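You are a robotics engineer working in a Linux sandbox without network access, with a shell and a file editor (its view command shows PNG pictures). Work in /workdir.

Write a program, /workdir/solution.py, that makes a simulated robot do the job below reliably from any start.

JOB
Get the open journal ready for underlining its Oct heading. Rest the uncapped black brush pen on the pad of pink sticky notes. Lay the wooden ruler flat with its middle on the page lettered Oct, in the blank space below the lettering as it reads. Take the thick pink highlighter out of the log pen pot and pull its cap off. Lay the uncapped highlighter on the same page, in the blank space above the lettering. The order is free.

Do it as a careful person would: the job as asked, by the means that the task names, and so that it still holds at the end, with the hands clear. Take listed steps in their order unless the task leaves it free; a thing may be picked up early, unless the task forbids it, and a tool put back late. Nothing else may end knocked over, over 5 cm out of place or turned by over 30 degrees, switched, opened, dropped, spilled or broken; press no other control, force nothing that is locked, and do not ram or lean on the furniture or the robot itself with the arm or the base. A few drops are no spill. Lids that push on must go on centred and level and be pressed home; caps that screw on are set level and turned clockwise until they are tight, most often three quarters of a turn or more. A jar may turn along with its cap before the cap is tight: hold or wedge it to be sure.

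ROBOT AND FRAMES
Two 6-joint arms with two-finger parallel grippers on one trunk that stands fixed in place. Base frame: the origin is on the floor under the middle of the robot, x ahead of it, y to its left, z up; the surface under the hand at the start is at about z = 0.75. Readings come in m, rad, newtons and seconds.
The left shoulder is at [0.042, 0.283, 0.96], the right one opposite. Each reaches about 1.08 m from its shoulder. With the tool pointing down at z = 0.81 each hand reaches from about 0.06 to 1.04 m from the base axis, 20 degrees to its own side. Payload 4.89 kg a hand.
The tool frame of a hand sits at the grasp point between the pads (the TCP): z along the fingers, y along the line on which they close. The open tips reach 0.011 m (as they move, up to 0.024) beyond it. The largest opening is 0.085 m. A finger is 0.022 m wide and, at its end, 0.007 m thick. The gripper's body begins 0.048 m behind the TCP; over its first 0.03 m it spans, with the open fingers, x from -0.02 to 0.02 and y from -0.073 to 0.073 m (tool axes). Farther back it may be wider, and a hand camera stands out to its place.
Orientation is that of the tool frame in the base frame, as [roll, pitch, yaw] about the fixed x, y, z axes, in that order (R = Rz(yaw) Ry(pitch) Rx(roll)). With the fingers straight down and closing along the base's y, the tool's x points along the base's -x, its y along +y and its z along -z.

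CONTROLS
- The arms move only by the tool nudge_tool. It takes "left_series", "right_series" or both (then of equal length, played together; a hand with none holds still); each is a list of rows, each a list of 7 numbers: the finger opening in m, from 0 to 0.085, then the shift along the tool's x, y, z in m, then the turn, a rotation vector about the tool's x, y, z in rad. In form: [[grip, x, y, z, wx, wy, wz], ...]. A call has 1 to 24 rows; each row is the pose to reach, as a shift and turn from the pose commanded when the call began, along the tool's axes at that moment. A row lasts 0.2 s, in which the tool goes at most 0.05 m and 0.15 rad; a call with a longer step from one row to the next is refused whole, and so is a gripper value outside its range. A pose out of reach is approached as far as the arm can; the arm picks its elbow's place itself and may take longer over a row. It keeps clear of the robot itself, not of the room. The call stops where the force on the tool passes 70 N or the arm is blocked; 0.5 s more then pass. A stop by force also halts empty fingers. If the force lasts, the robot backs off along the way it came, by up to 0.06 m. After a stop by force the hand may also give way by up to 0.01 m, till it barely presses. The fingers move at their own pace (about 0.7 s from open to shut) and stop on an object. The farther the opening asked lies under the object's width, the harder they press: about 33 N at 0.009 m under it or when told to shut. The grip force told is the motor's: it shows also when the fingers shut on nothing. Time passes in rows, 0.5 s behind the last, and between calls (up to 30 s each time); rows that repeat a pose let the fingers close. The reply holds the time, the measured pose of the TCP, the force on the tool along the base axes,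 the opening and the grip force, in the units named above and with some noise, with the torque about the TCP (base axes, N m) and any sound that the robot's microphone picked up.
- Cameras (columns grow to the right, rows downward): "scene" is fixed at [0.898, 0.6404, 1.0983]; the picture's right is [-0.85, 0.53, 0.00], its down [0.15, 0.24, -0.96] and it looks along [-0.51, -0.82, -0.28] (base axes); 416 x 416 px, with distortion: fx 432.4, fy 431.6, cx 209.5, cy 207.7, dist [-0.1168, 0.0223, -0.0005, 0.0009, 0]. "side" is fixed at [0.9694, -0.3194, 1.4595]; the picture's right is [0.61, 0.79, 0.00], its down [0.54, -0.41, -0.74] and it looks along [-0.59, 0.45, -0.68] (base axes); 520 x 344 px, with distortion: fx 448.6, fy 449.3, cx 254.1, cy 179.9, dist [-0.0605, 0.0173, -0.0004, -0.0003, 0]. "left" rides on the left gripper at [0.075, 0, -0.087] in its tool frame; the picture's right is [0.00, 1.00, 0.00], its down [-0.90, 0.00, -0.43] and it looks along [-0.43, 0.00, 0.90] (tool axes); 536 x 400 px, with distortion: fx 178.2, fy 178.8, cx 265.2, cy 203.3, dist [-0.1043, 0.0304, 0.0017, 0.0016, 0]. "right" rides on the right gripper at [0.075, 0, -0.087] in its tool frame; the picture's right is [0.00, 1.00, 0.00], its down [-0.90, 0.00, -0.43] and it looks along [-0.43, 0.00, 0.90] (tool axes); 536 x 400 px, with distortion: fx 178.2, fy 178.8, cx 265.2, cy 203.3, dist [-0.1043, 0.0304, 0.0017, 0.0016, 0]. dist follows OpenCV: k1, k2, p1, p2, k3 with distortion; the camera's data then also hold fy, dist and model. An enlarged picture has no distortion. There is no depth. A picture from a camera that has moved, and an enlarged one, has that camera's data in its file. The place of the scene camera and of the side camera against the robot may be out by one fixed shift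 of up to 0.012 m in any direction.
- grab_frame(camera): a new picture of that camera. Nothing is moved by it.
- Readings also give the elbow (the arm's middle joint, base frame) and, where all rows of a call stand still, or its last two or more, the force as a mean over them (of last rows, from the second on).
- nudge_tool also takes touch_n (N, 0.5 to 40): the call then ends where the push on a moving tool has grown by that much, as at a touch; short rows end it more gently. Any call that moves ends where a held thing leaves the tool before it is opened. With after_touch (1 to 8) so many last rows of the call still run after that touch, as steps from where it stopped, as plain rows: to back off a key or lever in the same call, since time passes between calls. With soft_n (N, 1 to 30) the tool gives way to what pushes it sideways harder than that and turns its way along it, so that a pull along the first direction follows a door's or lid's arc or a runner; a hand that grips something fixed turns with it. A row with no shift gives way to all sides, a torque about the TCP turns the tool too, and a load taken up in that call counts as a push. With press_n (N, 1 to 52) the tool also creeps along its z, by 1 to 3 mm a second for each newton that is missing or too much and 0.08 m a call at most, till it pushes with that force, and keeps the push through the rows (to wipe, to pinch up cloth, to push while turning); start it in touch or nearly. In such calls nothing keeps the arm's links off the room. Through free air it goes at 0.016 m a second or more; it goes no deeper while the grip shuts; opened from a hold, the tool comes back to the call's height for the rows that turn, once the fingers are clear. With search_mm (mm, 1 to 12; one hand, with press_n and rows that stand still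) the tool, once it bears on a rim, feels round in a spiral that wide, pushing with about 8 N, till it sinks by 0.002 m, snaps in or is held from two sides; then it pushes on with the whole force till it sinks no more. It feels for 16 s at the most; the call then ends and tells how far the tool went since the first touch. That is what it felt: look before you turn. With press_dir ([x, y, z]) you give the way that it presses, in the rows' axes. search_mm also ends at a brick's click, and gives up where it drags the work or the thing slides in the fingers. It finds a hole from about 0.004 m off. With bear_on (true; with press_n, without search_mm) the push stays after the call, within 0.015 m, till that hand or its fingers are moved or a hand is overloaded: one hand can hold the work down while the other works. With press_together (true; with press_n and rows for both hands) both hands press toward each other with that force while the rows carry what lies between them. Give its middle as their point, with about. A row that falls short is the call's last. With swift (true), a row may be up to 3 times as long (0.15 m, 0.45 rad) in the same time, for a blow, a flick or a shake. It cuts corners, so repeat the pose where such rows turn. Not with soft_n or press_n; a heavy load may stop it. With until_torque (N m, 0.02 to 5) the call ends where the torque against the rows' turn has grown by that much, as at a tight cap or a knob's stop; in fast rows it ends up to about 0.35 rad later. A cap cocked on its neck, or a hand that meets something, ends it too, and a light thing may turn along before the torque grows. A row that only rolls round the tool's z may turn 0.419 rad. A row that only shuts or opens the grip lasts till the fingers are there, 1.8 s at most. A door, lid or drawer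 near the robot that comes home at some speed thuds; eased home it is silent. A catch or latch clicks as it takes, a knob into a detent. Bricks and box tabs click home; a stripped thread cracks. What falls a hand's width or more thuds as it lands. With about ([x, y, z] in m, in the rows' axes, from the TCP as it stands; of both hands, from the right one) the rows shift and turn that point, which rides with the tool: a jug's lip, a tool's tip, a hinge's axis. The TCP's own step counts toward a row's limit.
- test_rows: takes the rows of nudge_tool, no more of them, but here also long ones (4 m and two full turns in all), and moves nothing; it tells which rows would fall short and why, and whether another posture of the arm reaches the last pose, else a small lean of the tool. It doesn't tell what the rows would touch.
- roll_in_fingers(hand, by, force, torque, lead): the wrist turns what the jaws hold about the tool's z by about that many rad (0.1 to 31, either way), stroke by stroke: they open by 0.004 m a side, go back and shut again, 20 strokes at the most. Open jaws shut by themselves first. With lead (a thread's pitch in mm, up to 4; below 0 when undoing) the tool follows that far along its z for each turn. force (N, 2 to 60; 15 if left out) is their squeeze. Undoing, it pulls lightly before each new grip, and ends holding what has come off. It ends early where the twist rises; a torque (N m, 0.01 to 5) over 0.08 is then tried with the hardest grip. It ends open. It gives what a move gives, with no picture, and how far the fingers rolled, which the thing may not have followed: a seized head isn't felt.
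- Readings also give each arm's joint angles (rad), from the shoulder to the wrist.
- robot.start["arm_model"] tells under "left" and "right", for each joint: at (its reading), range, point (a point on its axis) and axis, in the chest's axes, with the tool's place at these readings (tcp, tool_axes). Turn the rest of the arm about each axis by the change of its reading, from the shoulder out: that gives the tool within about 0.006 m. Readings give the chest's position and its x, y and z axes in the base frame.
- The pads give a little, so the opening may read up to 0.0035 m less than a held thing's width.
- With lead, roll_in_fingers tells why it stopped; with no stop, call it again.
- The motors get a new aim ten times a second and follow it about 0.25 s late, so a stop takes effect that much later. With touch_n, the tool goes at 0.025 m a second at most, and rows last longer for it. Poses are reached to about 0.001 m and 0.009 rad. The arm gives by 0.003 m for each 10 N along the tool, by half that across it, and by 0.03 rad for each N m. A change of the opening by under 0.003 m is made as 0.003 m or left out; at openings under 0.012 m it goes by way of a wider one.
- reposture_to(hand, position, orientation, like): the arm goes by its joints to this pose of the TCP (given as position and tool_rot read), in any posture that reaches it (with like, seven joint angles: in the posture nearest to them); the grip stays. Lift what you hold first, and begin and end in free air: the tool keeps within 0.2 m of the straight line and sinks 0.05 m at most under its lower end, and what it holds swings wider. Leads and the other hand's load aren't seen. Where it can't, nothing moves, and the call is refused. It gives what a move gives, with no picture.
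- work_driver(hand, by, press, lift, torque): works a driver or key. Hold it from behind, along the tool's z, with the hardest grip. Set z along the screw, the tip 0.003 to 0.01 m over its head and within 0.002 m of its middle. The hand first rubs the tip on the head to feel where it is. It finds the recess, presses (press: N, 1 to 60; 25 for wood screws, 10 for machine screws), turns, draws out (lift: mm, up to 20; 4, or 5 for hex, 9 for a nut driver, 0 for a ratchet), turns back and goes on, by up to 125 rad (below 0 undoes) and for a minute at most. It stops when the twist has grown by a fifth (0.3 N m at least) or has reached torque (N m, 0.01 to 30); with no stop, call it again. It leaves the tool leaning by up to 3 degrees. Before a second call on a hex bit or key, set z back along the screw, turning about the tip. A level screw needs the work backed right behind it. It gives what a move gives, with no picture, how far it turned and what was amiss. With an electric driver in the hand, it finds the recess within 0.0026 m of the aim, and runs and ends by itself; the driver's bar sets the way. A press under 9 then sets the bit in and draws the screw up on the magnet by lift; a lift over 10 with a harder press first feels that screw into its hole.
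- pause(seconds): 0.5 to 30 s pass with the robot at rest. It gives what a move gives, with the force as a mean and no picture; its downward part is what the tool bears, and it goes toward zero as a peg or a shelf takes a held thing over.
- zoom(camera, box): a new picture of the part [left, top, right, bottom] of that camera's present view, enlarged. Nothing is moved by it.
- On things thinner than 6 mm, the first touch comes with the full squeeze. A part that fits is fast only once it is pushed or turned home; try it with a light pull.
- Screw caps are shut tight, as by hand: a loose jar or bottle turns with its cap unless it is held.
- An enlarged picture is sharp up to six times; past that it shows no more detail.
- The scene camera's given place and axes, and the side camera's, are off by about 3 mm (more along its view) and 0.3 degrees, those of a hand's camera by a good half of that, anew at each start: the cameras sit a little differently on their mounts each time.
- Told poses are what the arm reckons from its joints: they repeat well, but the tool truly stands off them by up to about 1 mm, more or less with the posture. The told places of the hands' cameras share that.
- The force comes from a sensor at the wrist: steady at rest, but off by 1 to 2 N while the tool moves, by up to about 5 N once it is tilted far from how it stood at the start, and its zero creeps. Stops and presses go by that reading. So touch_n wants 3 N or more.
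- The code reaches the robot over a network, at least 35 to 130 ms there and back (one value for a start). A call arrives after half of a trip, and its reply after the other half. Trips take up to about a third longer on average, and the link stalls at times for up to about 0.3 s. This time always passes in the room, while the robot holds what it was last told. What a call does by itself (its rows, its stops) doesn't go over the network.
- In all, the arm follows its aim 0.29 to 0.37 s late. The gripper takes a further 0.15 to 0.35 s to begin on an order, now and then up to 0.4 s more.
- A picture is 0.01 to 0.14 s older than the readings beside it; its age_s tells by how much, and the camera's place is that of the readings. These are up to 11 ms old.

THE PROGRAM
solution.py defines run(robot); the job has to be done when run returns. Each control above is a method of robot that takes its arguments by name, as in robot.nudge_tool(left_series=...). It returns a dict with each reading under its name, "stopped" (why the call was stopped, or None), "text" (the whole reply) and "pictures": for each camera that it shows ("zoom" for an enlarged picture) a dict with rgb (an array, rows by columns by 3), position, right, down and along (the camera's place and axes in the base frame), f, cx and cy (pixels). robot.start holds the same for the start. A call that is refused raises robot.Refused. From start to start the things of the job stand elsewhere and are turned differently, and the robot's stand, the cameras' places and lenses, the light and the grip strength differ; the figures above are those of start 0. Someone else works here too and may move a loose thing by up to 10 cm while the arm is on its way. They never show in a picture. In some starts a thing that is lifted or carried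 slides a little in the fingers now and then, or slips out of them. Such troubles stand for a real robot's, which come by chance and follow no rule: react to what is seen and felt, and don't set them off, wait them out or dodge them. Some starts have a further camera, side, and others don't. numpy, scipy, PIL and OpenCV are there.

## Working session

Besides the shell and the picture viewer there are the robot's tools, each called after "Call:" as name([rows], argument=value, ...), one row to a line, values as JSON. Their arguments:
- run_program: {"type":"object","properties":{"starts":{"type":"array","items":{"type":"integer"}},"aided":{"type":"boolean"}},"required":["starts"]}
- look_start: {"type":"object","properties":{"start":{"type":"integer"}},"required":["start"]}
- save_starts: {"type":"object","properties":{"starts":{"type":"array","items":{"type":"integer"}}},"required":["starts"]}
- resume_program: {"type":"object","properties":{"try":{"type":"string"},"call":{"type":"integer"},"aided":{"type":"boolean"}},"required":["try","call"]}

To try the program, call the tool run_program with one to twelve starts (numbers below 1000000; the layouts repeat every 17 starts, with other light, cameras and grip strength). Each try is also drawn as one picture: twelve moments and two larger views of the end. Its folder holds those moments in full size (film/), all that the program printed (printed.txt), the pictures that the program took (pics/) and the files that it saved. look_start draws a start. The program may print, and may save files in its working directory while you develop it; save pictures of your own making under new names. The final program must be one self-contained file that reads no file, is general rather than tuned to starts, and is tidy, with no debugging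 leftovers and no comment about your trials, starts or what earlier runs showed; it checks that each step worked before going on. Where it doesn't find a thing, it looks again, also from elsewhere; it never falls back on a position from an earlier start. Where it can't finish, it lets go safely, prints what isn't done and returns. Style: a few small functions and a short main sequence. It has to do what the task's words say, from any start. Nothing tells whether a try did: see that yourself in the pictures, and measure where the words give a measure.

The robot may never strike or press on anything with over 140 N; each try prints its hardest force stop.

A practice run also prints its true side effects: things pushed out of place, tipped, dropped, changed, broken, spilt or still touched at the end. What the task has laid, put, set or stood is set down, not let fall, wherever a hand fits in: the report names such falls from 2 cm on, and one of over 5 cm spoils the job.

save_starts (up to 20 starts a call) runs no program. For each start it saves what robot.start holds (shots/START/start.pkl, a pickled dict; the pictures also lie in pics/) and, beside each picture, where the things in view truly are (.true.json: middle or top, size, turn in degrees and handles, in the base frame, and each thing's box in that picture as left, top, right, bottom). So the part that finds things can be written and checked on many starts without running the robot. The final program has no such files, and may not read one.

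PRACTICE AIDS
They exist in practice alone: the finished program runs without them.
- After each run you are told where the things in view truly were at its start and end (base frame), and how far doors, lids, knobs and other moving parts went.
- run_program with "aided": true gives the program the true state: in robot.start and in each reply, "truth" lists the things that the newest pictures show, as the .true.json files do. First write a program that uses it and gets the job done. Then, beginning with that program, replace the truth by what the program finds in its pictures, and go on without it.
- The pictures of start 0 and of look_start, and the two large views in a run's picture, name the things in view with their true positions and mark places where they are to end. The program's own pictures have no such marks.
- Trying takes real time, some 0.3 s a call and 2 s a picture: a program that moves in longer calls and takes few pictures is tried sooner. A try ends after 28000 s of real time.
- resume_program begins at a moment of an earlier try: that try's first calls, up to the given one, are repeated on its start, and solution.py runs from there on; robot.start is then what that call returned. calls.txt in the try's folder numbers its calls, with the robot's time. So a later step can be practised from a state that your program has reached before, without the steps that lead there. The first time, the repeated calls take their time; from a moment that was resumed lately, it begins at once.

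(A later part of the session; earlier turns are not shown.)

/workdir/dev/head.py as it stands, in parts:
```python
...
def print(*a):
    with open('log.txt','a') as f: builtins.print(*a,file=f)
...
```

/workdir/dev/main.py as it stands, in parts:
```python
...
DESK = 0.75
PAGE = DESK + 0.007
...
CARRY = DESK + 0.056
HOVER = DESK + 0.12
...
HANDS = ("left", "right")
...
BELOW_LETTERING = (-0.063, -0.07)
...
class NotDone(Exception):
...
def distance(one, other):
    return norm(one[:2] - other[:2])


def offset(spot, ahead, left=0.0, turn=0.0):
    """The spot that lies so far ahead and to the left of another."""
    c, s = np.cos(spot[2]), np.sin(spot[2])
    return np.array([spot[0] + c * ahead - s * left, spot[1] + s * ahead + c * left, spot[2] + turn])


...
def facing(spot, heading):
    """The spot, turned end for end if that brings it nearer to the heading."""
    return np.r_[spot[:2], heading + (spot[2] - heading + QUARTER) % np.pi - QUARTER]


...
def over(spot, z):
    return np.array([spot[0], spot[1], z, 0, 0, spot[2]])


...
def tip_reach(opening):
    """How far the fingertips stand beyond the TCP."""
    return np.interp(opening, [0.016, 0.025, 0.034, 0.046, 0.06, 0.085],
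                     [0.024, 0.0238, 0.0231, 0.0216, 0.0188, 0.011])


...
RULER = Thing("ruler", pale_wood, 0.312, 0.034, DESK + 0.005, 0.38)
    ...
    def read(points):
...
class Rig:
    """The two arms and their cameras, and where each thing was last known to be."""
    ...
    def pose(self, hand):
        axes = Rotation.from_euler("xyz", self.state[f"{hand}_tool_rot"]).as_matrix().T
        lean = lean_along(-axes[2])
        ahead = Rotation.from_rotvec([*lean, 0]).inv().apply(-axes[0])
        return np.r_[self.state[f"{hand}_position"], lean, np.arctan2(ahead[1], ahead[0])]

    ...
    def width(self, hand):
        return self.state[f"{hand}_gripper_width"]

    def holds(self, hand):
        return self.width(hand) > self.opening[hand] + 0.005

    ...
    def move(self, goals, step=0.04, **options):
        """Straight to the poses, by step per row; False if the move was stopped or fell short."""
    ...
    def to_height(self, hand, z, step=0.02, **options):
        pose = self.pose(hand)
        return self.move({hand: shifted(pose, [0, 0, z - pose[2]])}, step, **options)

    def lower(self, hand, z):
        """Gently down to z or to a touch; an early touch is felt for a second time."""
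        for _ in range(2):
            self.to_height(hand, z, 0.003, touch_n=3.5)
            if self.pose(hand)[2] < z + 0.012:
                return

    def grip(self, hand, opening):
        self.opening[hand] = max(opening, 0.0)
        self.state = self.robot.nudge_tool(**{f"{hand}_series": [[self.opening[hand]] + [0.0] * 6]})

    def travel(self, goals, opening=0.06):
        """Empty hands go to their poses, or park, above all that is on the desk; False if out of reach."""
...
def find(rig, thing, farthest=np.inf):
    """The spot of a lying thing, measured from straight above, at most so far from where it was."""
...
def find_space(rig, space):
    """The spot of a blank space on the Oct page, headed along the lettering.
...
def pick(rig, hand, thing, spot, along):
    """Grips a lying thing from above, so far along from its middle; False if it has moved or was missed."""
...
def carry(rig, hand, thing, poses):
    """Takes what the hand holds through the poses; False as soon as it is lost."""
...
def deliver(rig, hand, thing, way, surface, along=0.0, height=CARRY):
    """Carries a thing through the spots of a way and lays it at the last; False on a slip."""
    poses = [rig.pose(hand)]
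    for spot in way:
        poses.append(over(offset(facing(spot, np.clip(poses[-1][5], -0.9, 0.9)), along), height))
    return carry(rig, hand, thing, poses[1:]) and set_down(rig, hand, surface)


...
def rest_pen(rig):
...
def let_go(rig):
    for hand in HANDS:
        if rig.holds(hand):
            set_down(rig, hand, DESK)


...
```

```bash
cd /workdir && cat > dev/x_squeeze.py <<'E'


def run(robot):
    import re, collections
    stops = []
    class W:
        start = robot.start; Refused = robot.Refused
        def __getattr__(s, n):
            def call(**k):
                o = getattr(robot, n)(**k)
                m = re.search(r'limit at (\d+) N', o['stopped'] or '')
                if m: stops.append(int(m.group(1)))
                return o
            return call
    rig = Rig(W()); hand = 'left'
    rig.opening[hand] = 0.052
    home = rig.spot(hand)
    rng = np.random.default_rng(0)
    def variant(name):
        growth = tip_reach(0.034) - tip_reach(0.052)
        rig.grip(hand, 0.038)
        rig.to_height(hand, rig.pose(hand)[2] + growth - (0.0010 if name == 'B' else 0.0018))
        if name == 'C':
            rig.grip(hand, 0.032)
            rig.to_height(hand, rig.pose(hand)[2] + 0.002)
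        if name == 'D':
            rig.grip(hand, 0.033)
        rig.grip(hand, 0.023)
    res = collections.defaultdict(list)
    for i in range(100):
        name = 'ABCD'[i % 4]
        stops.clear()
        spot = offset(home, 0 if i < 8 else rng.uniform(-0.008, 0.008))
        rig.move({hand: over(spot, CARRY)})
        rig.lower(hand, DESK + tip_reach(0.052) - 0.008)
        variant(name)
        w = rig.width(hand)
        ok = carry(rig, hand, RULER, [over(spot, CARRY), over(offset(spot, 0, -0.05, 0.5), CARRY), over(spot, CARRY)])
        res[name].append((int(ok), list(stops)))
        if ok:
            rig.lower(hand, DESK + tip_reach(0.034) + 0.001)
            rig.grip(hand, 0.038); rig.grip(hand, 0.052)
            rig.to_height(hand, CARRY)
        else:
            home = facing(find(rig, RULER), 0)
            rig.travel({hand: over(home, HOVER)}, 0.052)
    for name, r in res.items():
        print(name, 'held', sum(a for a, _ in r), 'of', len(r), 'stops', [(i, s) for i, (_, s) in enumerate(r) if s])
E
cat dev/main.py dev/x_squeeze.py > solution.py
```

```text
(no output)
```

Call:
resume_program(try="024_start111", call=44)

```text
start 111: the program crashed; ended at 553 s after 273 calls; force stops 2, the hardest at 88 N; side effects: ruler is still touched; picture: runs/025_start111/film.png
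truly, at the start (base frame, m): purple-ink brush pen middle [0.628, -0.008, 0.761], turned -1.0 degrees; sticky notes middle [0.321, -0.242, 0.755], turned -126.0 degrees; ruler middle [0.364, 0.31, 0.751], turned 50.0 degrees; october page foot space top [0.592, 0.08, 0.757], turned -90.0 degrees; pink highlighter middle [0.73, -0.023, 0.818], turned 77.0 degrees; october page heading space top [0.728, 0.08, 0.757], turned -90.0 degrees; pink highlighter cap middle [0.725, -0.015, 0.866], turned 77.0 degrees; purple pen cap middle [0.601, -0.162, 0.755], turned 32.0 degrees; pencil middle [0.61, -0.25, 0.754], turned -12.0 degrees; gold tassel middle [0.553, 0.345, 0.751], turned -70.0 degrees; sticker pack end flap middle [0.585, 0.366, 0.759], turned to -0.0 degrees (shut 0.0, open 178.0); macaron sticker middle [0.612, 0.329, 0.759], turned -91.0 degrees; sticker sheet fold middle [0.591, 0.365, 0.758], turned to 0.9 degrees (shut 0.0, open 70.0); striped planet sticker middle [0.571, 0.179, 0.766], turned -90.0 degrees; cheesecake sticker middle [0.607, 0.368, 0.759], turned -94.0 degrees; sticker book cover middle [0.62, 0.345, 0.757], turned to -0.0 degrees (shut 0.0, open 175.0)
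truly, at the end (base frame, m): purple-ink brush pen middle [0.319, -0.24, 0.765], turned -1.0 degrees; sticky notes middle [0.321, -0.242, 0.755], turned -126.0 degrees; ruler middle [0.365, 0.311, 0.752], turned 50.0 degrees; october page foot space top [0.592, 0.08, 0.757], turned -90.0 degrees; pink highlighter middle [0.73, -0.022, 0.818], turned 77.0 degrees; october page heading space top [0.728, 0.08, 0.757], turned -90.0 degrees; gold tassel middle [0.553, 0.345, 0.751], turned -70.0 degrees; sticker pack end flap middle [0.585, 0.366, 0.759], turned to -0.0 degrees (shut 0.0, open 178.0); sticker sheet fold middle [0.591, 0.365, 0.758], turned to 0.9 degrees (shut 0.0, open 70.0); striped planet sticker middle [0.571, 0.179, 0.766], turned -90.0 degrees; macaron sticker middle [0.612, 0.329, 0.759], turned -91.0 degrees; cheesecake sticker middle [0.607, 0.368, 0.759], turned -94.0 degrees; sticker book cover middle [0.62, 0.345, 0.757], turned to -0.0 degrees (shut 0.0, open 175.0); sticker book middle [0.62, 0.345, 0.753], turned -94.0 degrees; cupcake sticker middle [0.608, 0.398, 0.759], turned -94.0 degrees; sticker sheet fold middle [0.622, 0.363, 0.758], turned to 1.7 degrees (shut 0.0, open 70.0)
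truly, parts that move: sticker pack end flap turns from 0 (shut) to 178 (open) degrees: -0 at the start, -0 to -0 on the way, -0 at the end; sticker sheet fold turns from 0 (shut) to 70 (open) degrees: 0.9 at the start, 0.9 to 0.9 on the way, 0.9 at the end; sticker book cover turns from 0 (shut) to 175 (open) degrees: -0 at the start, -0 to -0 on the way, -0 at the end; tracker page fold turns from 0 (shut) to 60 (open) degrees: -0.6 at the start, -0.6 to -0.6 on the way, -0.6 at the end; tracker page fold turns from 0 (shut) to 60 (open) degrees: 0 at the start, 0 to 0 on the way, 0 at the end; tracker page fold turns from 0 (shut) to 60 (open) degrees: 0.8 at the start, 0.8 to 0.8 on the way, 0.8 at the end; tracker page turns from 0 (shut) to 124 (open) degrees: -0.3 at the start, -0.3 to -0.3 on the way, -0.3 at the end; journal cover turns from 179 (shut) to 0 (open) degrees: -0 at the start, -0 to -0 on the way, -0 at the end
Traceback (most recent call last):
  File "solution.py", line 840, in run
    ok = carry(rig, hand, RULER, [over(spot, CARRY), over(offset(spot, 0, -0.05, 0.5), CARRY), over(spot, CARRY)])
  File "solution.py", line 560, in carry
    raise NotDone(f"the {thing.name} could not be carried to its place")
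<run_path>.NotDone: the ruler could not be carried to its place
```

```bash
cd /workdir && python3 - <<'E'
s=open('dev/x_squeeze.py').read()
s=s.replace("""                if m: stops.append(int(m.group(1)))
""","""                if m: stops.append((tag[0], int(m.group(1))))
                if n == 'nudge_tool' and 'left_series' in k:
                    with open('moves.txt', 'a') as f: print(o['time'], tag[0], len(k['left_series']), round(k['left_series'][-1][0], 4), o['left_position'], o['left_force'], o['left_gripper_width'], o['left_gripper_force'], (o['stopped'] or '')[11:85], file=f)
""").replace("    stops = []\n","    stops = []; tag = ['']\n")
s=s.replace("        stops.clear()\n","        stops.clear(); tag[0] = name + 'low'\n").replace("        variant(name)\n","        tag[0] = name + 'pinch'; variant(name); tag[0] = name + 'carry'\n")
s=s.replace("""        ok = carry(rig, hand, RULER, [over(spot, CARRY), over(offset(spot, 0, -0.05, 0.5), CARRY), over(spot, CARRY)])
""","""        for p in [over(spot, CARRY), over(offset(spot, 0, -0.05, 0.5), CARRY), over(spot, CARRY)]:
            for _ in range(2):
                if rig.holds(hand) and rig.move({hand: p}, 0.02): break
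        ok = rig.holds(hand); rig.last[RULER] = rig.spot(hand); tag[0] = name + 'down'
""")
open('dev/x_squeeze.py','w').write(s)
E
cat dev/main.py dev/x_squeeze.py > solution.py
```

```text
(no output)
```

Call:
resume_program(try="024_start111", call=44)

```text
start 111: the program ran to its end; ended at 2318 s after 1275 calls; force stops 8, the hardest at 93 N; side effects: none; picture: runs/026_start111/film.png
truly, at the start (base frame, m): purple-ink brush pen middle [0.628, -0.008, 0.761], turned -1.0 degrees; sticky notes middle [0.321, -0.242, 0.755], turned -126.0 degrees; ruler middle [0.364, 0.31, 0.751], turned 50.0 degrees; october page foot space top [0.592, 0.08, 0.757], turned -90.0 degrees; pink highlighter middle [0.73, -0.023, 0.818], turned 77.0 degrees; october page heading space top [0.728, 0.08, 0.757], turned -90.0 degrees; pink highlighter cap middle [0.725, -0.015, 0.866], turned 77.0 degrees; purple pen cap middle [0.601, -0.162, 0.755], turned 32.0 degrees; pencil middle [0.61, -0.25, 0.754], turned -12.0 degrees; gold tassel middle [0.553, 0.345, 0.751], turned -70.0 degrees; sticker pack end flap middle [0.585, 0.366, 0.759], turned to -0.0 degrees (shut 0.0, open 178.0); macaron sticker middle [0.612, 0.329, 0.759], turned -91.0 degrees; sticker sheet fold middle [0.591, 0.365, 0.758], turned to 0.9 degrees (shut 0.0, open 70.0); striped planet sticker middle [0.571, 0.179, 0.766], turned -90.0 degrees; cheesecake sticker middle [0.607, 0.368, 0.759], turned -94.0 degrees; sticker book cover middle [0.62, 0.345, 0.757], turned to -0.0 degrees (shut 0.0, open 175.0)
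truly, at the end (base frame, m): purple-ink brush pen middle [0.319, -0.24, 0.765], turned -1.0 degrees; sticky notes middle [0.321, -0.242, 0.755], turned -126.0 degrees; ruler middle [0.362, 0.307, 0.751], turned 50.0 degrees; october page foot space top [0.592, 0.08, 0.757], turned -90.0 degrees; pink highlighter middle [0.73, -0.022, 0.818], turned 77.0 degrees; october page heading space top [0.728, 0.08, 0.757], turned -90.0 degrees; gold tassel middle [0.553, 0.345, 0.751], turned -70.0 degrees; sticker pack end flap middle [0.585, 0.366, 0.759], turned to -0.0 degrees (shut 0.0, open 178.0); coral sunburst sticker middle [0.569, 0.205, 0.766], turned -90.0 degrees; sticker sheet fold middle [0.591, 0.365, 0.758], turned to 0.9 degrees (shut 0.0, open 70.0); striped planet sticker middle [0.571, 0.179, 0.766], turned -90.0 degrees; macaron sticker middle [0.612, 0.329, 0.759], turned -91.0 degrees; cheesecake sticker middle [0.607, 0.368, 0.759], turned -94.0 degrees; slim teal star sticker middle [0.59, 0.192, 0.766], turned -90.0 degrees; sticker book cover middle [0.62, 0.345, 0.757], turned to -0.0 degrees (shut 0.0, open 175.0); sticker book middle [0.62, 0.345, 0.753], turned -94.0 degrees
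truly, parts that move: sticker pack end flap turns from 0 (shut) to 178 (open) degrees: -0 at the start, -0 to -0 on the way, -0 at the end; sticker sheet fold turns from 0 (shut) to 70 (open) degrees: 0.9 at the start, 0.9 to 0.9 on the way, 0.9 at the end; sticker book cover turns from 0 (shut) to 175 (open) degrees: -0 at the start, -0 to -0 on the way, -0 at the end
A held 25 of 25 stops [(8, [('Apinch', 70)]), (10, [('Apinch', 72)]), (11, [('Apinch', 80)]), (14, [('Apinch', 70)]), (15, [('Apinch', 76)]), (16, [('Apinch', 82)]), (19, [('Apinch', 93)])]
B held 25 of 25 stops []
C held 25 of 25 stops []
D held 25 of 25 stops [(2, [('Dpinch', 86)])]
```

```bash
cd /workdir && f=runs/026_start111/moves.txt; grep -v "changed" $f | grep -E "hand\)" | cut -c1-190; echo; grep -B5 -A2 "Dpinch.*limit" $f | cut -c1-150; echo; grep -m10 -E "Cpinch" $f | cut -c1-120; grep -m3 Bpinch $f | cut -c1-120; tail -5 runs/025_start111/calls.txt
```

```text
329.2 Dpinch 1 0.033 [0.3598, 0.3029, 0.7731] [1.1, -0.2, 1.0] 0.0432 0.7 row 1 (left hand): the force on the tool passed its limit at 86 N (the rea
509.3 Dpinch 1 0.033 [0.3591, 0.3035, 0.7733] [-0.5, 0.6, 1.2] 0.034 2.6 row 1 (left hand): the held thing left the tool; the commanded pose is now
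779.0 Dpinch 1 0.033 [0.3658, 0.3112, 0.7732] [0.6, 0.0, 0.5] 0.034 1.1 row 1 (left hand): the held thing left the tool; the commanded pose is now
802.3 Apinch 1 0.023 [0.365, 0.3107, 0.7732] [-0.4, -0.3, 1.3] 0.034 36.8 row 1 (left hand): the force on the tool passed its limit at 70 N (the rea
980.8 Apinch 1 0.023 [0.3608, 0.305, 0.774] [1.1, -0.3, 1.2] 0.034 37.6 row 1 (left hand): the force on the tool passed its limit at 72 N (the rea
1070.2 Apinch 1 0.023 [0.3641, 0.3093, 0.7735] [-0.3, 0.5, -0.5] 0.034 36.4 row 1 (left hand): the force on the tool passed its limit at 80 N (the rea
1229.2 Dpinch 1 0.033 [0.3631, 0.3073, 0.7731] [0.2, 0.3, 0.4] 0.034 2.3 row 1 (left hand): the held thing left the tool; the commanded pose is now
1318.3 Dpinch 1 0.033 [0.3657, 0.3103, 0.7731] [-0.2, 0.1, 1.0] 0.034 4.2 row 1 (left hand): the held thing left the tool; the commanded pose is now
1340.8 Apinch 1 0.023 [0.3603, 0.3043, 0.7732] [0.5, 0.1, 0.1] 0.034 35.8 row 1 (left hand): the force on the tool passed its limit at 70 N (the rea
1429.5 Apinch 1 0.023 [0.3685, 0.3142, 0.7743] [-0.6, -0.1, -0.5] 0.034 35.9 row 1 (left hand): the force on the tool passed its limit at 76 N (the rea
1497.8 Dpinch 1 0.033 [0.3611, 0.3049, 0.7732] [-0.2, 0.1, 0.4] 0.034 2.9 row 1 (left hand): the held thing left the tool; the commanded pose is now
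1520.5 Apinch 1 0.023 [0.3633, 0.3093, 0.7732] [-0.2, 0.6, 0.0] 0.034 35.6 row 1 (left hand): the force on the tool passed its limit at 82 N (the rea
1587.0 Dpinch 1 0.033 [0.3598, 0.3033, 0.7734] [-0.9, -0.8, 4.8] 0.034 24.5 row 1 (left hand): the held thing left the tool; the commanded pose is now
1677.6 Dpinch 1 0.033 [0.3656, 0.3104, 0.7731] [0.2, 0.0, 0.5] 0.034 1.1 row 1 (left hand): the held thing left the tool; the commanded pose is now
1768.9 Dpinch 1 0.033 [0.3688, 0.3146, 0.7733] [0.0, 0.0, 0.5] 0.034 3.0 row 1 (left hand): the held thing left the tool; the commanded pose is now
1791.8 Apinch 1 0.023 [0.3632, 0.3071, 0.7739] [0.9, 0.1, 0.7] 0.034 36.2 row 1 (left hand): the force on the tool passed its limit at 93 N (the rea
2037.5 Dpinch 1 0.033 [0.3639, 0.3088, 0.7733] [0.4, -0.3, 0.1] 0.034 2.1 row 1 (left hand): the held thing left the tool; the commanded pose is now

320.8 Cdown 2 0.052 [0.3599, 0.3043, 0.806] [0.0, -0.5, -0.1] 0.052 0.0 
321.8 Dlow 1 0.052 [0.3598, 0.303, 0.8057] [0.4, -0.3, -0.2] 0.052 0.1 
325.2 Dlow 15 0.052 [0.3595, 0.303, 0.7706] [-0.3, -0.4, 1.1] 0.052 0.5 row 15 (left hand): the force on the tool changed by as much as was asked;
326.8 Dpinch 1 0.038 [0.3595, 0.3028, 0.7729] [-0.8, -0.4, 7.5] 0.038 0.2 
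327.7 Dpinch 1 0.038 [0.3595, 0.3028, 0.773] [-0.8, 0.3, 3.9] 0.038 0.0 
329.2 Dpinch 1 0.033 [0.3598, 0.3029, 0.7731] [1.1, -0.2, 1.0] 0.0432 0.7 row 1 (left hand): the force on the tool passed its limit at 86 N (the rea
330.6 Dpinch 1 0.023 [0.3597, 0.3028, 0.7733] [-0.2, -0.4, 0.3] 0.034 38.4 
331.7 Dcarry 2 0.023 [0.3597, 0.3035, 0.8057] [-0.2, 0.3, -1.0] 0.034 38.3 

124.8 Cpinch 1 0.038 [0.364, 0.3102, 0.7727] [-2.3, 1.0, 6.9] 0.038 1.7 
125.7 Cpinch 1 0.038 [0.364, 0.3103, 0.7727] [-0.8, 0.1, 4.0] 0.038 0.3 
126.8 Cpinch 1 0.032 [0.364, 0.3101, 0.7732] [-1.1, 0.4, 6.9] 0.034 17.6 
127.8 Cpinch 1 0.032 [0.364, 0.3101, 0.7732] [0.4, 0.2, 0.3] 0.034 17.3 
129.1 Cpinch 1 0.023 [0.364, 0.3101, 0.7732] [0.4, 0.1, -0.2] 0.034 37.3 
213.3 Cpinch 1 0.038 [0.3651, 0.3098, 0.7727] [-1.2, -0.7, 7.8] 0.038 0.1 
214.2 Cpinch 1 0.038 [0.3651, 0.3098, 0.7727] [-0.4, 0.0, 3.7] 0.038 0.0 
215.9 Cpinch 1 0.032 [0.3651, 0.3098, 0.7732] [-0.7, 0.3, 6.9] 0.034 17.8 
216.8 Cpinch 1 0.032 [0.365, 0.3098, 0.7732] [-0.2, 0.0, 1.9] 0.034 17.8 
218.0 Cpinch 1 0.023 [0.3651, 0.3098, 0.7732] [-0.2, -0.5, 0.6] 0.034 37.9 
103.7 Bpinch 1 0.038 [0.3652, 0.309, 0.7727] [-1.4, -0.7, 6.7] 0.038 0.0 
104.7 Bpinch 1 0.038 [0.3651, 0.3094, 0.7727] [-0.9, -2.2, 3.7] 0.038 0.1 
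106.0 Bpinch 1 0.023 [0.3651, 0.3094, 0.7732] [-1.4, -0.3, 6.0] 0.034 38.5 
313 548.2 s nudge_tool
314 549.7 s nudge_tool
315 550.7 s nudge_tool
316 552.1 s nudge_tool
317 552.7 s nudge_tool
```

```bash
cd /workdir && python3 - <<'E'
s=open('dev/x_squeeze.py').read()
s=s.replace("for i in range(100):\n        name = 'ABCD'[i % 4]","for i, name in enumerate(rng.permutation(list('ABCE' * 35))):\n        name = str(name)")
s=s.replace("(0.0010 if name == 'B' else 0.0018)","(0.0010 if name in 'BE' else 0.0018)").replace("if name == 'C':","if name in 'CE':")
s=s.replace("spot = offset(home, 0 if i < 8 else rng.uniform(-0.008, 0.008))","spot = offset(home, rng.uniform(-0.008, 0.008), rng.uniform(-0.0012, 0.0012), rng.uniform(-0.008, 0.008))")
open('dev/x_squeeze.py','w').write(s)
E
cat dev/main.py dev/x_squeeze.py > solution.py
```

```text
(no output)
```

Call:
resume_program(try="024_start111", call=44)

```text
start 111: the program ran to its end; ended at 3245 s after 1823 calls; force stops 16, the hardest at 100 N; side effects: none; picture: runs/027_start111/film.png
truly, at the start (base frame, m): purple-ink brush pen middle [0.628, -0.008, 0.761], turned -1.0 degrees; sticky notes middle [0.321, -0.242, 0.755], turned -126.0 degrees; ruler middle [0.364, 0.31, 0.751], turned 50.0 degrees; october page foot space top [0.592, 0.08, 0.757], turned -90.0 degrees; pink highlighter middle [0.73, -0.023, 0.818], turned 77.0 degrees; october page heading space top [0.728, 0.08, 0.757], turned -90.0 degrees; pink highlighter cap middle [0.725, -0.015, 0.866], turned 77.0 degrees; purple pen cap middle [0.601, -0.162, 0.755], turned 32.0 degrees; pencil middle [0.61, -0.25, 0.754], turned -12.0 degrees; gold tassel middle [0.553, 0.345, 0.751], turned -70.0 degrees;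 sticker pack end flap middle [0.585, 0.366, 0.759], turned to -0.0 degrees (shut 0.0, open 178.0); macaron sticker middle [0.612, 0.329, 0.759], turned -91.0 degrees; sticker sheet fold middle [0.591, 0.365, 0.758], turned to 0.9 degrees (shut 0.0, open 70.0); striped planet sticker middle [0.571, 0.179, 0.766], turned -90.0 degrees; cheesecake sticker middle [0.607, 0.368, 0.759], turned -94.0 degrees; sticker book cover middle [0.62, 0.345, 0.757], turned to -0.0 degrees (shut 0.0, open 175.0)
truly, at the end (base frame, m): purple-ink brush pen middle [0.319, -0.24, 0.765], turned -1.0 degrees; sticky notes middle [0.321, -0.242, 0.755], turned -126.0 degrees; ruler middle [0.357, 0.303, 0.751], turned 51.0 degrees; october page foot space top [0.592, 0.08, 0.757], turned -90.0 degrees; pink highlighter middle [0.73, -0.022, 0.818], turned 77.0 degrees; october page heading space top [0.728, 0.08, 0.757], turned -90.0 degrees; gold tassel middle [0.553, 0.345, 0.751], turned -70.0 degrees; coral sunburst sticker middle [0.569, 0.205, 0.766], turned -90.0 degrees; sticker pack end flap middle [0.585, 0.366, 0.759], turned to -0.0 degrees (shut 0.0, open 178.0); sticker sheet fold middle [0.591, 0.365, 0.758], turned to 0.9 degrees (shut 0.0, open 70.0); striped planet sticker middle [0.571, 0.179, 0.766], turned -90.0 degrees; macaron sticker middle [0.612, 0.329, 0.759], turned -91.0 degrees; cheesecake sticker middle [0.607, 0.368, 0.759], turned -94.0 degrees; slim teal star sticker middle [0.59, 0.192, 0.766], turned -90.0 degrees; sticker book cover middle [0.62, 0.345, 0.757], turned to -0.0 degrees (shut 0.0, open 175.0); sticker book middle [0.62, 0.345, 0.753], turned -94.0 degrees
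truly, parts that move: sticker pack end flap turns from 0 (shut) to 178 (open) degrees: -0 at the start, -0 to -0 on the way, -0 at the end; sticker sheet fold turns from 0 (shut) to 70 (open) degrees: 0.9 at the start, 0.9 to 0.9 on the way, 0.9 at the end; sticker book cover turns from 0 (shut) to 175 (open) degrees: -0 at the start, -0 to -0 on the way, -0 at the end
C held 35 of 35 stops [(0, [('Cpinch', 70)])]
E held 35 of 35 stops []
B held 35 of 35 stops [(7, [('Bcarry', 74)]), (8, [('Bpinch', 74)]), (22, [('Bcarry', 86), ('Bcarry', 70)]), (26, [('Bpinch', 70)]), (31, [('Bpinch', 70), ('Bcarry', 70)]), (32, [('Bpinch', 90)]), (33, [('Bpinch', 71)])]
A held 35 of 35 stops [(3, [('Apinch', 88)]), (6, [('Apinch', 80)]), (10, [('Apinch', 98)]), (16, [('Apinch', 100)]), (23, [('Apinch', 76)]), (27, [('Apinch', 100)])]
```

Call:
resume_program(try="023_start110", call=44)

```text
start 110: the program crashed; ended at 170 s after 52 calls; force stops 0; side effects: none; picture: runs/028_start110/film.png
truly, at the start (base frame, m): purple-ink brush pen middle [0.628, -0.008, 0.761], turned -1.0 degrees; sticky notes middle [0.358, -0.04, 0.755], turned 114.0 degrees; ruler middle [0.392, 0.165, 0.751], turned -122.0 degrees; october page foot space top [0.592, 0.08, 0.757], turned -90.0 degrees; pink highlighter middle [0.73, -0.023, 0.818], turned 77.0 degrees; october page heading space top [0.728, 0.08, 0.757], turned -90.0 degrees; coral sunburst sticker middle [0.569, 0.205, 0.766], turned -90.0 degrees; striped planet sticker middle [0.571, 0.179, 0.766], turned -90.0 degrees; purple pen cap middle [0.601, -0.162, 0.755], turned 32.0 degrees; tracker page fold middle [0.656, 0.191, 0.766], turned to -0.6 degrees (shut 0.0, open 60.0); tracker page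 fold middle [0.656, 0.231, 0.763], turned to 0.8 degrees (shut 0.0, open 60.0); pencil middle [0.61, -0.25, 0.754], turned -12.0 degrees; pink highlighter cap middle [0.725, -0.015, 0.866], turned 77.0 degrees; tracker page fold middle [0.656, 0.167, 0.764], turned to 0.0 degrees (shut 0.0, open 60.0); earth sticker middle [0.675, 0.246, 0.762], turned -90.0 degrees; tracker page fold middle [0.656, 0.272, 0.759], turned to 0.9 degrees (shut 0.0, open 60.0)
truly, at the end (base frame, m): purple-ink brush pen middle [0.364, -0.038, 0.765], turned -55.0 degrees; sticky notes middle [0.358, -0.04, 0.755], turned 114.0 degrees; ruler middle [0.393, 0.165, 0.751], turned -122.0 degrees; october page foot space top [0.592, 0.08, 0.757], turned -90.0 degrees; pink highlighter middle [0.73, -0.022, 0.818], turned 77.0 degrees; october page heading space top [0.728, 0.08, 0.757], turned -90.0 degrees; striped planet sticker middle [0.571, 0.179, 0.766], turned -90.0 degrees; coral sunburst sticker middle [0.569, 0.205, 0.766], turned -90.0 degrees; tracker page fold middle [0.656, 0.191, 0.766], turned to -0.6 degrees (shut 0.0, open 60.0); tracker page fold middle [0.656, 0.167, 0.764], turned to 0.0 degrees (shut 0.0, open 60.0); tracker page middle [0.656, 0.155, 0.761], turned to -0.4 degrees (shut 0.0, open 124.0); tracker page fold middle [0.656, 0.231, 0.763], turned to 0.9 degrees (shut 0.0, open 60.0); journal cover middle [0.655, 0.223, 0.753], turned to 0.0 degrees (shut 179.0, open 0.0); gold tassel middle [0.553, 0.345, 0.751], turned -70.0 degrees; thermal printer design dial middle [0.679, -0.402, 0.807], turned to -0.0 degrees (shut -45.0, open 45.0); october page middle [0.655, 0.079, 0.757], turned to -0.0 degrees (shut 0.0, open 178.0)
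truly, parts that move: tracker page fold turns from 0 (shut) to 60 (open) degrees: -0.6 at the start, -0.6 to -0.6 on the way, -0.6 at the end; tracker page fold turns from 0 (shut) to 60 (open) degrees: 0.8 at the start, 0.8 to 0.9 on the way, 0.9 at the end; tracker page fold turns from 0 (shut) to 60 (open) degrees: 0 at the start, 0 to 0 on the way, 0 at the end; tracker page fold turns from 0 (shut) to 60 (open) degrees: 0.9 at the start, 0.9 to 0.9 on the way, 0.9 at the end; tracker page turns from 0 (shut) to 124 (open) degrees: -0.3 at the start, -0.4 to -0.3 on the way, -0.4 at the end; thermal printer design dial turns from -45 (shut) to 45 (open) degrees: -0 at the start, -0 to -0 on the way, -0 at the end; journal cover turns from 179 (shut) to 0 (open) degrees: -0 at the start, -0 to -0 on the way, 0 at the end; sticker pack end flap turns from 0 (shut) to 178 (open) degrees: -0 at the start, -0 to -0 on the way, -0 at the end
Traceback (most recent call last):
  File "solution.py", line 852, in run
    home = facing(find(rig, RULER), 0)
                  ~~~~^^^^^^^^^^^^
  File "solution.py", line 438, in find
    contrast, spot = match(rig.look_down(guess), thing, guess, 0.12)
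                           ~~~~~~~~~~~~~^^^^^^^
  File "solution.py", line 403, in look_down
    lens = self.robot.start["pictures"][hand]
           ~~~~~~~~~~~~~~~~~~~~~~~~~~~~^^^^^^
KeyError: 'left'
```

```bash
cd /workdir && cut -c1-150 runs/028_start110/moves.txt; f=runs/027_start111/moves.txt; grep -B3 -A3 "Cpinch.*limit" $f | cut -c1-150; echo; grep -E "[CE]pinch 1 0.032" $f | awk '{print $2, $12, ($13!=""?"STOP":"")}' | paste - - | sort | awk '{printf "%s ", $0 ";"}' | cut -c1-2500
```

```text
82.4 Clow 1 0.052 [0.3921, 0.1685, 0.8058] [-0.3, -0.1, 0.2] 0.0524 0.1 
86.0 Clow 15 0.052 [0.3917, 0.1683, 0.7708] [-0.2, -0.4, 1.1] 0.0524 0.3 row 15 (left hand): the force on the tool changed by as much as was asked;
87.3 Cpinch 1 0.038 [0.3913, 0.1685, 0.7727] [-2.3, 0.6, 6.2] 0.0389 2.1 
88.3 Cpinch 1 0.038 [0.3912, 0.1686, 0.7727] [-1.4, 0.5, 3.2] 0.0389 1.1 
89.7 Cpinch 1 0.032 [0.3912, 0.1686, 0.7732] [-1.4, 0.5, 4.6] 0.034 19.6 
90.7 Cpinch 1 0.032 [0.3912, 0.1686, 0.7732] [0.0, 0.2, 0.0] 0.034 19.8 
92.1 Cpinch 1 0.023 [0.3912, 0.1686, 0.7732] [-0.3, -0.1, -0.3] 0.034 41.3 
93.3 Ccarry 2 0.023 [0.3909, 0.1684, 0.8062] [-0.3, -0.1, -0.4] 0.034 41.6 
95.8 Ccarry 9 0.023 [0.4338, 0.1429, 0.8055] [-0.4, -0.2, -0.2] 0.034 41.1 
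98.4 Ccarry 9 0.023 [0.391, 0.1694, 0.8063] [0.1, 0.0, 0.2] 0.034 41.2 
101.4 Cdown 11 0.023 [0.3916, 0.169, 0.7746] [-0.7, -0.1, -0.3] 0.034 41.1 
103.2 Cdown 1 0.038 [0.3916, 0.169, 0.7746] [-0.7, -0.2, -0.1] 0.038 0.1 
104.6 Cdown 1 0.052 [0.3916, 0.169, 0.7745] [-0.7, -0.1, -0.1] 0.052 0.1 
105.8 Cdown 2 0.052 [0.3912, 0.1691, 0.8054] [-0.1, -0.3, -0.3] 0.052 0.0 
106.8 Clow 1 0.052 [0.385, 0.1587, 0.8059] [0.0, -0.2, 0.0] 0.052 0.0 
110.3 Clow 15 0.052 [0.3857, 0.1585, 0.7709] [-0.2, -0.2, 0.4] 0.052 0.0 row 15 (left hand): the force on the tool changed by as much as was asked;
111.7 Cpinch 1 0.038 [0.3859, 0.1582, 0.7726] [0.2, -0.5, 5.3] 0.038 0.0 
112.7 Cpinch 1 0.038 [0.3857, 0.1583, 0.7726] [1.4, -0.6, 2.5] 0.038 0.7 
114.8 Cpinch 1 0.032 [0.3857, 0.1581, 0.7731] [-0.2, -0.4, 4.3] 0.034 21.5 
115.8 Cpinch 1 0.032 [0.3847, 0.1582, 0.7732] [0.0, -0.7, -0.3] 0.034 20.9 
116.9 Cpinch 1 0.023 [0.3852, 0.158, 0.7732] [-0.3, -0.2, 0.0] 0.034 41.9 
118.1 Ccarry 2 0.023 [0.3852, 0.1591, 0.8064] [-0.4, -0.2, -0.4] 0.034 41.3 
120.7 Ccarry 9 0.023 [0.4281, 0.1332, 0.8054] [-0.1, -0.2, -0.7] 0.034 41.4 
123.3 Ccarry 9 0.023 [0.3849, 0.1587, 0.806] [-0.1, -0.1, -0.5] 0.034 42.2 
126.3 Cdown 11 0.023 [0.3849, 0.1586, 0.7748] [0.0, -0.2, -0.3] 0.034 41.4 
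127.7 Cdown 1 0.038 [0.3849, 0.1586, 0.7748] [0.0, 0.0, 0.0] 0.038 0.0 
129.1 Cdown 1 0.052 [0.3849, 0.1586, 0.7748] [0.2, 0.1, 0.0] 0.052 0.0 
130.2 Cdown 2 0.052 [0.3845, 0.1587, 0.8053] [-0.5, 0.0, -0.1] 0.052 0.1 
131.2 Clow 1 0.052 [0.3945, 0.1703, 0.8064] [-0.5, -0.2, 0.2] 0.052 0.0 
134.7 Clow 15 0.052 [0.3954, 0.171, 0.7707] [0.0, 0.2, 0.4] 0.052 0.8 row 14 (left hand): the force on the tool changed by as much as was asked;
136.1 Cpinch 1 0.038 [0.3949, 0.171, 0.7726] [-1.3, 0.8, 6.0] 0.038 0.4 
137.1 Cpinch 1 0.038 [0.3949, 0.171, 0.7726] [-0.8, 0.7, 2.9] 0.038 0.3 
138.5 Cpinch 1 0.032 [0.3949, 0.1709, 0.7731] [-1.2, -0.2, 5.3] 0.034 21.2 
139.5 Cpinch 1 0.032 [0.3949, 0.1709, 0.7731] [-0.3, 0.0, 0.1] 0.034 21.6 
140.7 Cpinch 1 0.023 [0.3949, 0.1709, 0.7733] [0.0, 0.0, -0.4] 0.034 41.5 
141.8 Ccarry 2 0.023 [0.3947, 0.171, 0.8062] [0.0, -0.1, -0.4] 0.034 40.9 
144.4 Ccarry 9 0.023 [0.4372, 0.1446, 0.8057] [-0.5, -0.2, -0.8] 0.034 41.7 
147.0 Ccarry 9 0.023 [0.3943, 0.171, 0.8062] [-0.3, -0.6, -0.4] 0.034 41.8 
150.0 Cdown 11 0.023 [0.3944, 0.1709, 0.7742] [-0.2, -0.2, -0.7] 0.034 40.9 
151.4 Cdown 1 0.038 [0.3944, 0.1709, 0.7742] [-0.3, -0.1, -0.4] 0.0376 0.1 
152.8 Cdown 1 0.052 [0.3944, 0.1709, 0.7742] [-0.3, -0.1, -0.4] 0.0517 0.0 
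153.9 Cdown 2 0.052 [0.3943, 0.1709, 0.8058] [-0.3, 0.1, 0.0] 0.0517 0.0 
154.9 Clow 1 0.052 [0.3921, 0.1706, 0.806] [0.2, -0.2, 0.1] 0.0517 0.1 
158.5 Clow 15 0.052 [0.393, 0.1705, 0.7706] [-0.2, -0.5, 0.2] 0.052 0.2 row 15 (left hand): the force on the tool changed by as much as was asked;
159.9 Cpinch 1 0.038 [0.3927, 0.1703, 0.7727] [-1.2, 0.4, 6.5] 0.038 0.5 
160.9 Cpinch 1 0.038 [0.3927, 0.1704, 0.7727] [-0.8, 0.2, 3.3] 0.038 0.0 
162.2 Cpinch 1 0.032 [0.3926, 0.1703, 0.7732] [-1.1, 0.3, 4.6] 0.034 21.6 
163.2 Cpinch 1 0.032 [0.3926, 0.1704, 0.7732] [-0.3, -0.2, 0.1] 0.034 22.3 
164.4 Cpinch 1 0.023 [0.3926, 0.1703, 0.7732] [0.0, 0.0, -0.1] 0.034 41.8 
165.6 Ccarry 2 0.023 [0.3924, 0.1716, 0.8059] [-0.2, -0.2, -0.2] 0.0232 0.0 row 2 (left hand): the held thing left the tool; the commanded pose is now
167.6 Cdown 6 0.023 [0.3919, 0.1715, 0.9599] [-0.5, -0.2, -0.2] 0.0232 0.0 
170.2 Cdown 9 0.06 [0.468, 0.1715, 1.07] [-0.2, -0.2, -0.6] 0.0599 0.1 
82.4 Cpinch 1 0.038 [0.3661, 0.3127, 0.7726] [-0.4, -0.3, 6.6] 0.0384 0.2 
83.3 Cpinch 1 0.038 [0.366, 0.3127, 0.7727] [-0.3, 0.3, 3.0] 0.0384 0.0 
84.4 Cpinch 1 0.032 [0.366, 0.3127, 0.7733] [-11.6, 0.8, 36.2] 0.034 19.0 
85.0 Cpinch 1 0.032 [0.3661, 0.3127, 0.7733] [-3.1, 0.3, 9.6] 0.034 18.2 row 1 (left hand): the force on the tool passed its limit at 70 N (the rea
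86.4 Cpinch 1 0.023 [0.366, 0.3127, 0.7733] [0.3, 0.4, 0.5] 0.034 37.9 
87.5 Ccarry 2 0.023 [0.3656, 0.3128, 0.8063] [0.6, -0.2, -0.8] 0.034 37.6 
90.0 Ccarry 9 0.023 [0.405, 0.2816, 0.8054] [-0.5, 0.4, 0.1] 0.034 37.4 

Cpinch 17.2 	Cpinch 16.6 ; Cpinch 17.2 	Cpinch 17.2 ; Cpinch 17.2 	Cpinch 18.0 ; Cpinch 17.3 	Cpinch 16.9 ; Cpinch 17.3 	Cpinch 17.5 ; Cpinch 17.3 	Cpinch 17.7 ; Cpinch 17.4 	Cpinch 16.9 ; Cpinch 17.4 	Cpinch 17.4 ; Cpinch 17.5 	Cpinch 16.7 ; Cpinch 17.5 	Cpinch 17.6 ; Cpinch 17.5 	Cpinch 17.7 ; Cpinch 17.5 	Cpinch 18.1 ; Cpinch 17.6 	Cpinch 17.1 ; Cpinch 17.6 	Cpinch 17.7 ; Cpinch 17.6 	Cpinch 18.1 ; Cpinch 17.7 	Cpinch 17.8 ; Cpinch 17.7 	Cpinch 18.0 ; Cpinch 17.8 	Cpinch 17.7 ; Cpinch 17.8 	Cpinch 17.8 ; Cpinch 17.8 	Cpinch 18.0 ; Cpinch 17.8 	Cpinch 18.0 ; Cpinch 17.9 	Cpinch 18.2 ; Cpinch 18.0 	Cpinch 17.7 ; Cpinch 18.0 	Cpinch 17.7 ; Cpinch 18.1 	Cpinch 17.4 ; Cpinch 18.1 	Cpinch 17.5 ; Cpinch 18.1 	Cpinch 17.7 ; Cpinch 18.1 	Cpinch 17.8 ; Cpinch 18.1 	Cpinch 18.3 ; Cpinch 18.1 	Cpinch 18.3 ; Cpinch 18.2 	Cpinch 18.3 ; Cpinch 18.3 	Cpinch 17.6 ; Cpinch 18.3 	Cpinch 17.8 ; Cpinch 18.3 	Cpinch 18.8 ; Cpinch 19.0 	Cpinch 18.2 STOP; Epinch 16.6 	Epinch 16.9 ; Epinch 16.8 	Epinch 17.1 ; Epinch 17.0 	Epinch 17.1 ; Epinch 17.2 	Epinch 17.0 ; Epinch 17.2 	Epinch 17.4 ; Epinch 17.2 	Epinch 17.5 ; Epinch 17.2 	Epinch 18.0 ; Epinch 17.5 	Epinch 17.0 ; Epinch 17.5 	Epinch 17.5 ; Epinch 17.5 	Epinch 17.8 ; Epinch 17.6 	Epinch 17.0 ; Epinch 17.6 	Epinch 17.5 ; Epinch 17.6 	Epinch 17.7 ; Epinch 17.7 	Epinch 17.6 ; Epinch 17.7 	Epinch 17.6 ; Epinch 17.7 	Epinch 17.7 ; Epinch 17.7 	Epinch 17.8 ; Epinch 17.7 	Epinch 18.2 ; Epinch 17.8 	Epinch 17.4 ; Epinch 17.8 	Epinch 17.7 ; Epinch 17.8 	Epinch 18.0 ; Epinch 17.8 	Epinch 18.1 ; Epinch 17.9 	Epinch 17.2 ; Epinch 17.9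 	Epinch 17.3 ; Epinch 17.9 	Epinch 17.5 ; Epinch 17.9 	Epinch 17.5 ; Epinch 18.0 	Epinch 17.8 ; Epinch 18.0 	Epinch 18.2 ; Epinch 18.1 	Epinch 17.5 ; Epinch 18.1 	Epinch 17.7 ; Epinch 18.1 	Epinch 17.8 ; Epinch 18.1 	Epinch 18.0 ; Epinch 18.2 	Epinch 17.8 ; Epinch 18.2 	Epinch 18.0 ; Epinch 19.0 	Epinch 18.6 ; 
```

```bash
cd /workdir && cat > dev/x_squeeze2.py <<'E'


_V = ['A']
_pinch = pinch
def pinch(rig, hand, thing):
    if thing is not RULER or _V[0] == 'A': return _pinch(rig, hand, thing)
    growth = tip_reach(thing.width) - tip_reach(rig.opening[hand])
    rig.grip(hand, thing.width + 0.004)
    rig.to_height(hand, rig.pose(hand)[2] + growth - (0.0018 if _V[0] == 'C' else 0.001))
    rig.grip(hand, thing.width - 0.002)
    rig.to_height(hand, rig.pose(hand)[2] + (0.002 if _V[0] == 'C' else 0.003))
    rig.grip(hand, thing.width - 0.011)
    return abs(rig.width(hand) - thing.width) < 0.005

def run(robot):
    import re, json
    stops = []
    class W:
        start = robot.start; Refused = robot.Refused
        def __getattr__(s, n):
            def call(**k):
                o = getattr(robot, n)(**k)
                m = re.search(r'limit at (\d+) N', o['stopped'] or '')
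                if m: stops.append(int(m.group(1)))
                for h in HANDS:
                    if n == 'nudge_tool' and h + '_series' in k and o[h + '_position'][2] < 0.85:
                        with open('moves.txt', 'a') as f: print(o['time'], _V[0], h[0], len(k[h + '_series']), round(k[h + '_series'][-1][0], 4), o[h + '_position'], o[h + '_force'], o[h + '_gripper_width'], o[h + '_gripper_force'], (o['stopped'] or '')[11:85], file=f)
                return o
            return call
    rig = Rig(W())
    rest_pen(rig)
    home = find(rig, RULER)
    goal = offset(find_space(rig, BELOW_LETTERING), 0.028)
    rng = np.random.default_rng(int(home[0] * 1e5))
    for i, name in enumerate(rng.permutation(list('ACE' * 24))):
        _V[0] = str(name); stops.clear()
        try:
            ruler = find(rig, RULER)
            onpage = bool(distance(ruler, goal) < 0.05)
            to = offset(goal, 0, turn=rng.uniform(-0.45, 0)) if i % 4 == 3 else offset(home, rng.uniform(-0.01, 0.01), rng.uniform(-0.01, 0.01), rng.uniform(-0.2, 0.2))
            hand = 'left' if rng.random() < 0.7 or home[1] > 0.2 else 'right'
            got = bool(pick(rig, hand, RULER, facing(ruler, 0), 0))
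            ok = got and bool(deliver(rig, hand, RULER, [ruler, offset(ruler, 0, 0.04, 0.3), to], PAGE + 0.001 if i % 4 == 3 else DESK))
        except NotDone as e:
            print(i, name, e); let_go(rig); continue
        with open('res.txt', 'a') as f: print(json.dumps([str(name), onpage, hand, got, ok, stops]), file=f)
    rig.travel({})
E
cat dev/main.py dev/x_squeeze2.py > solution.py
```

```text
(no output)
```

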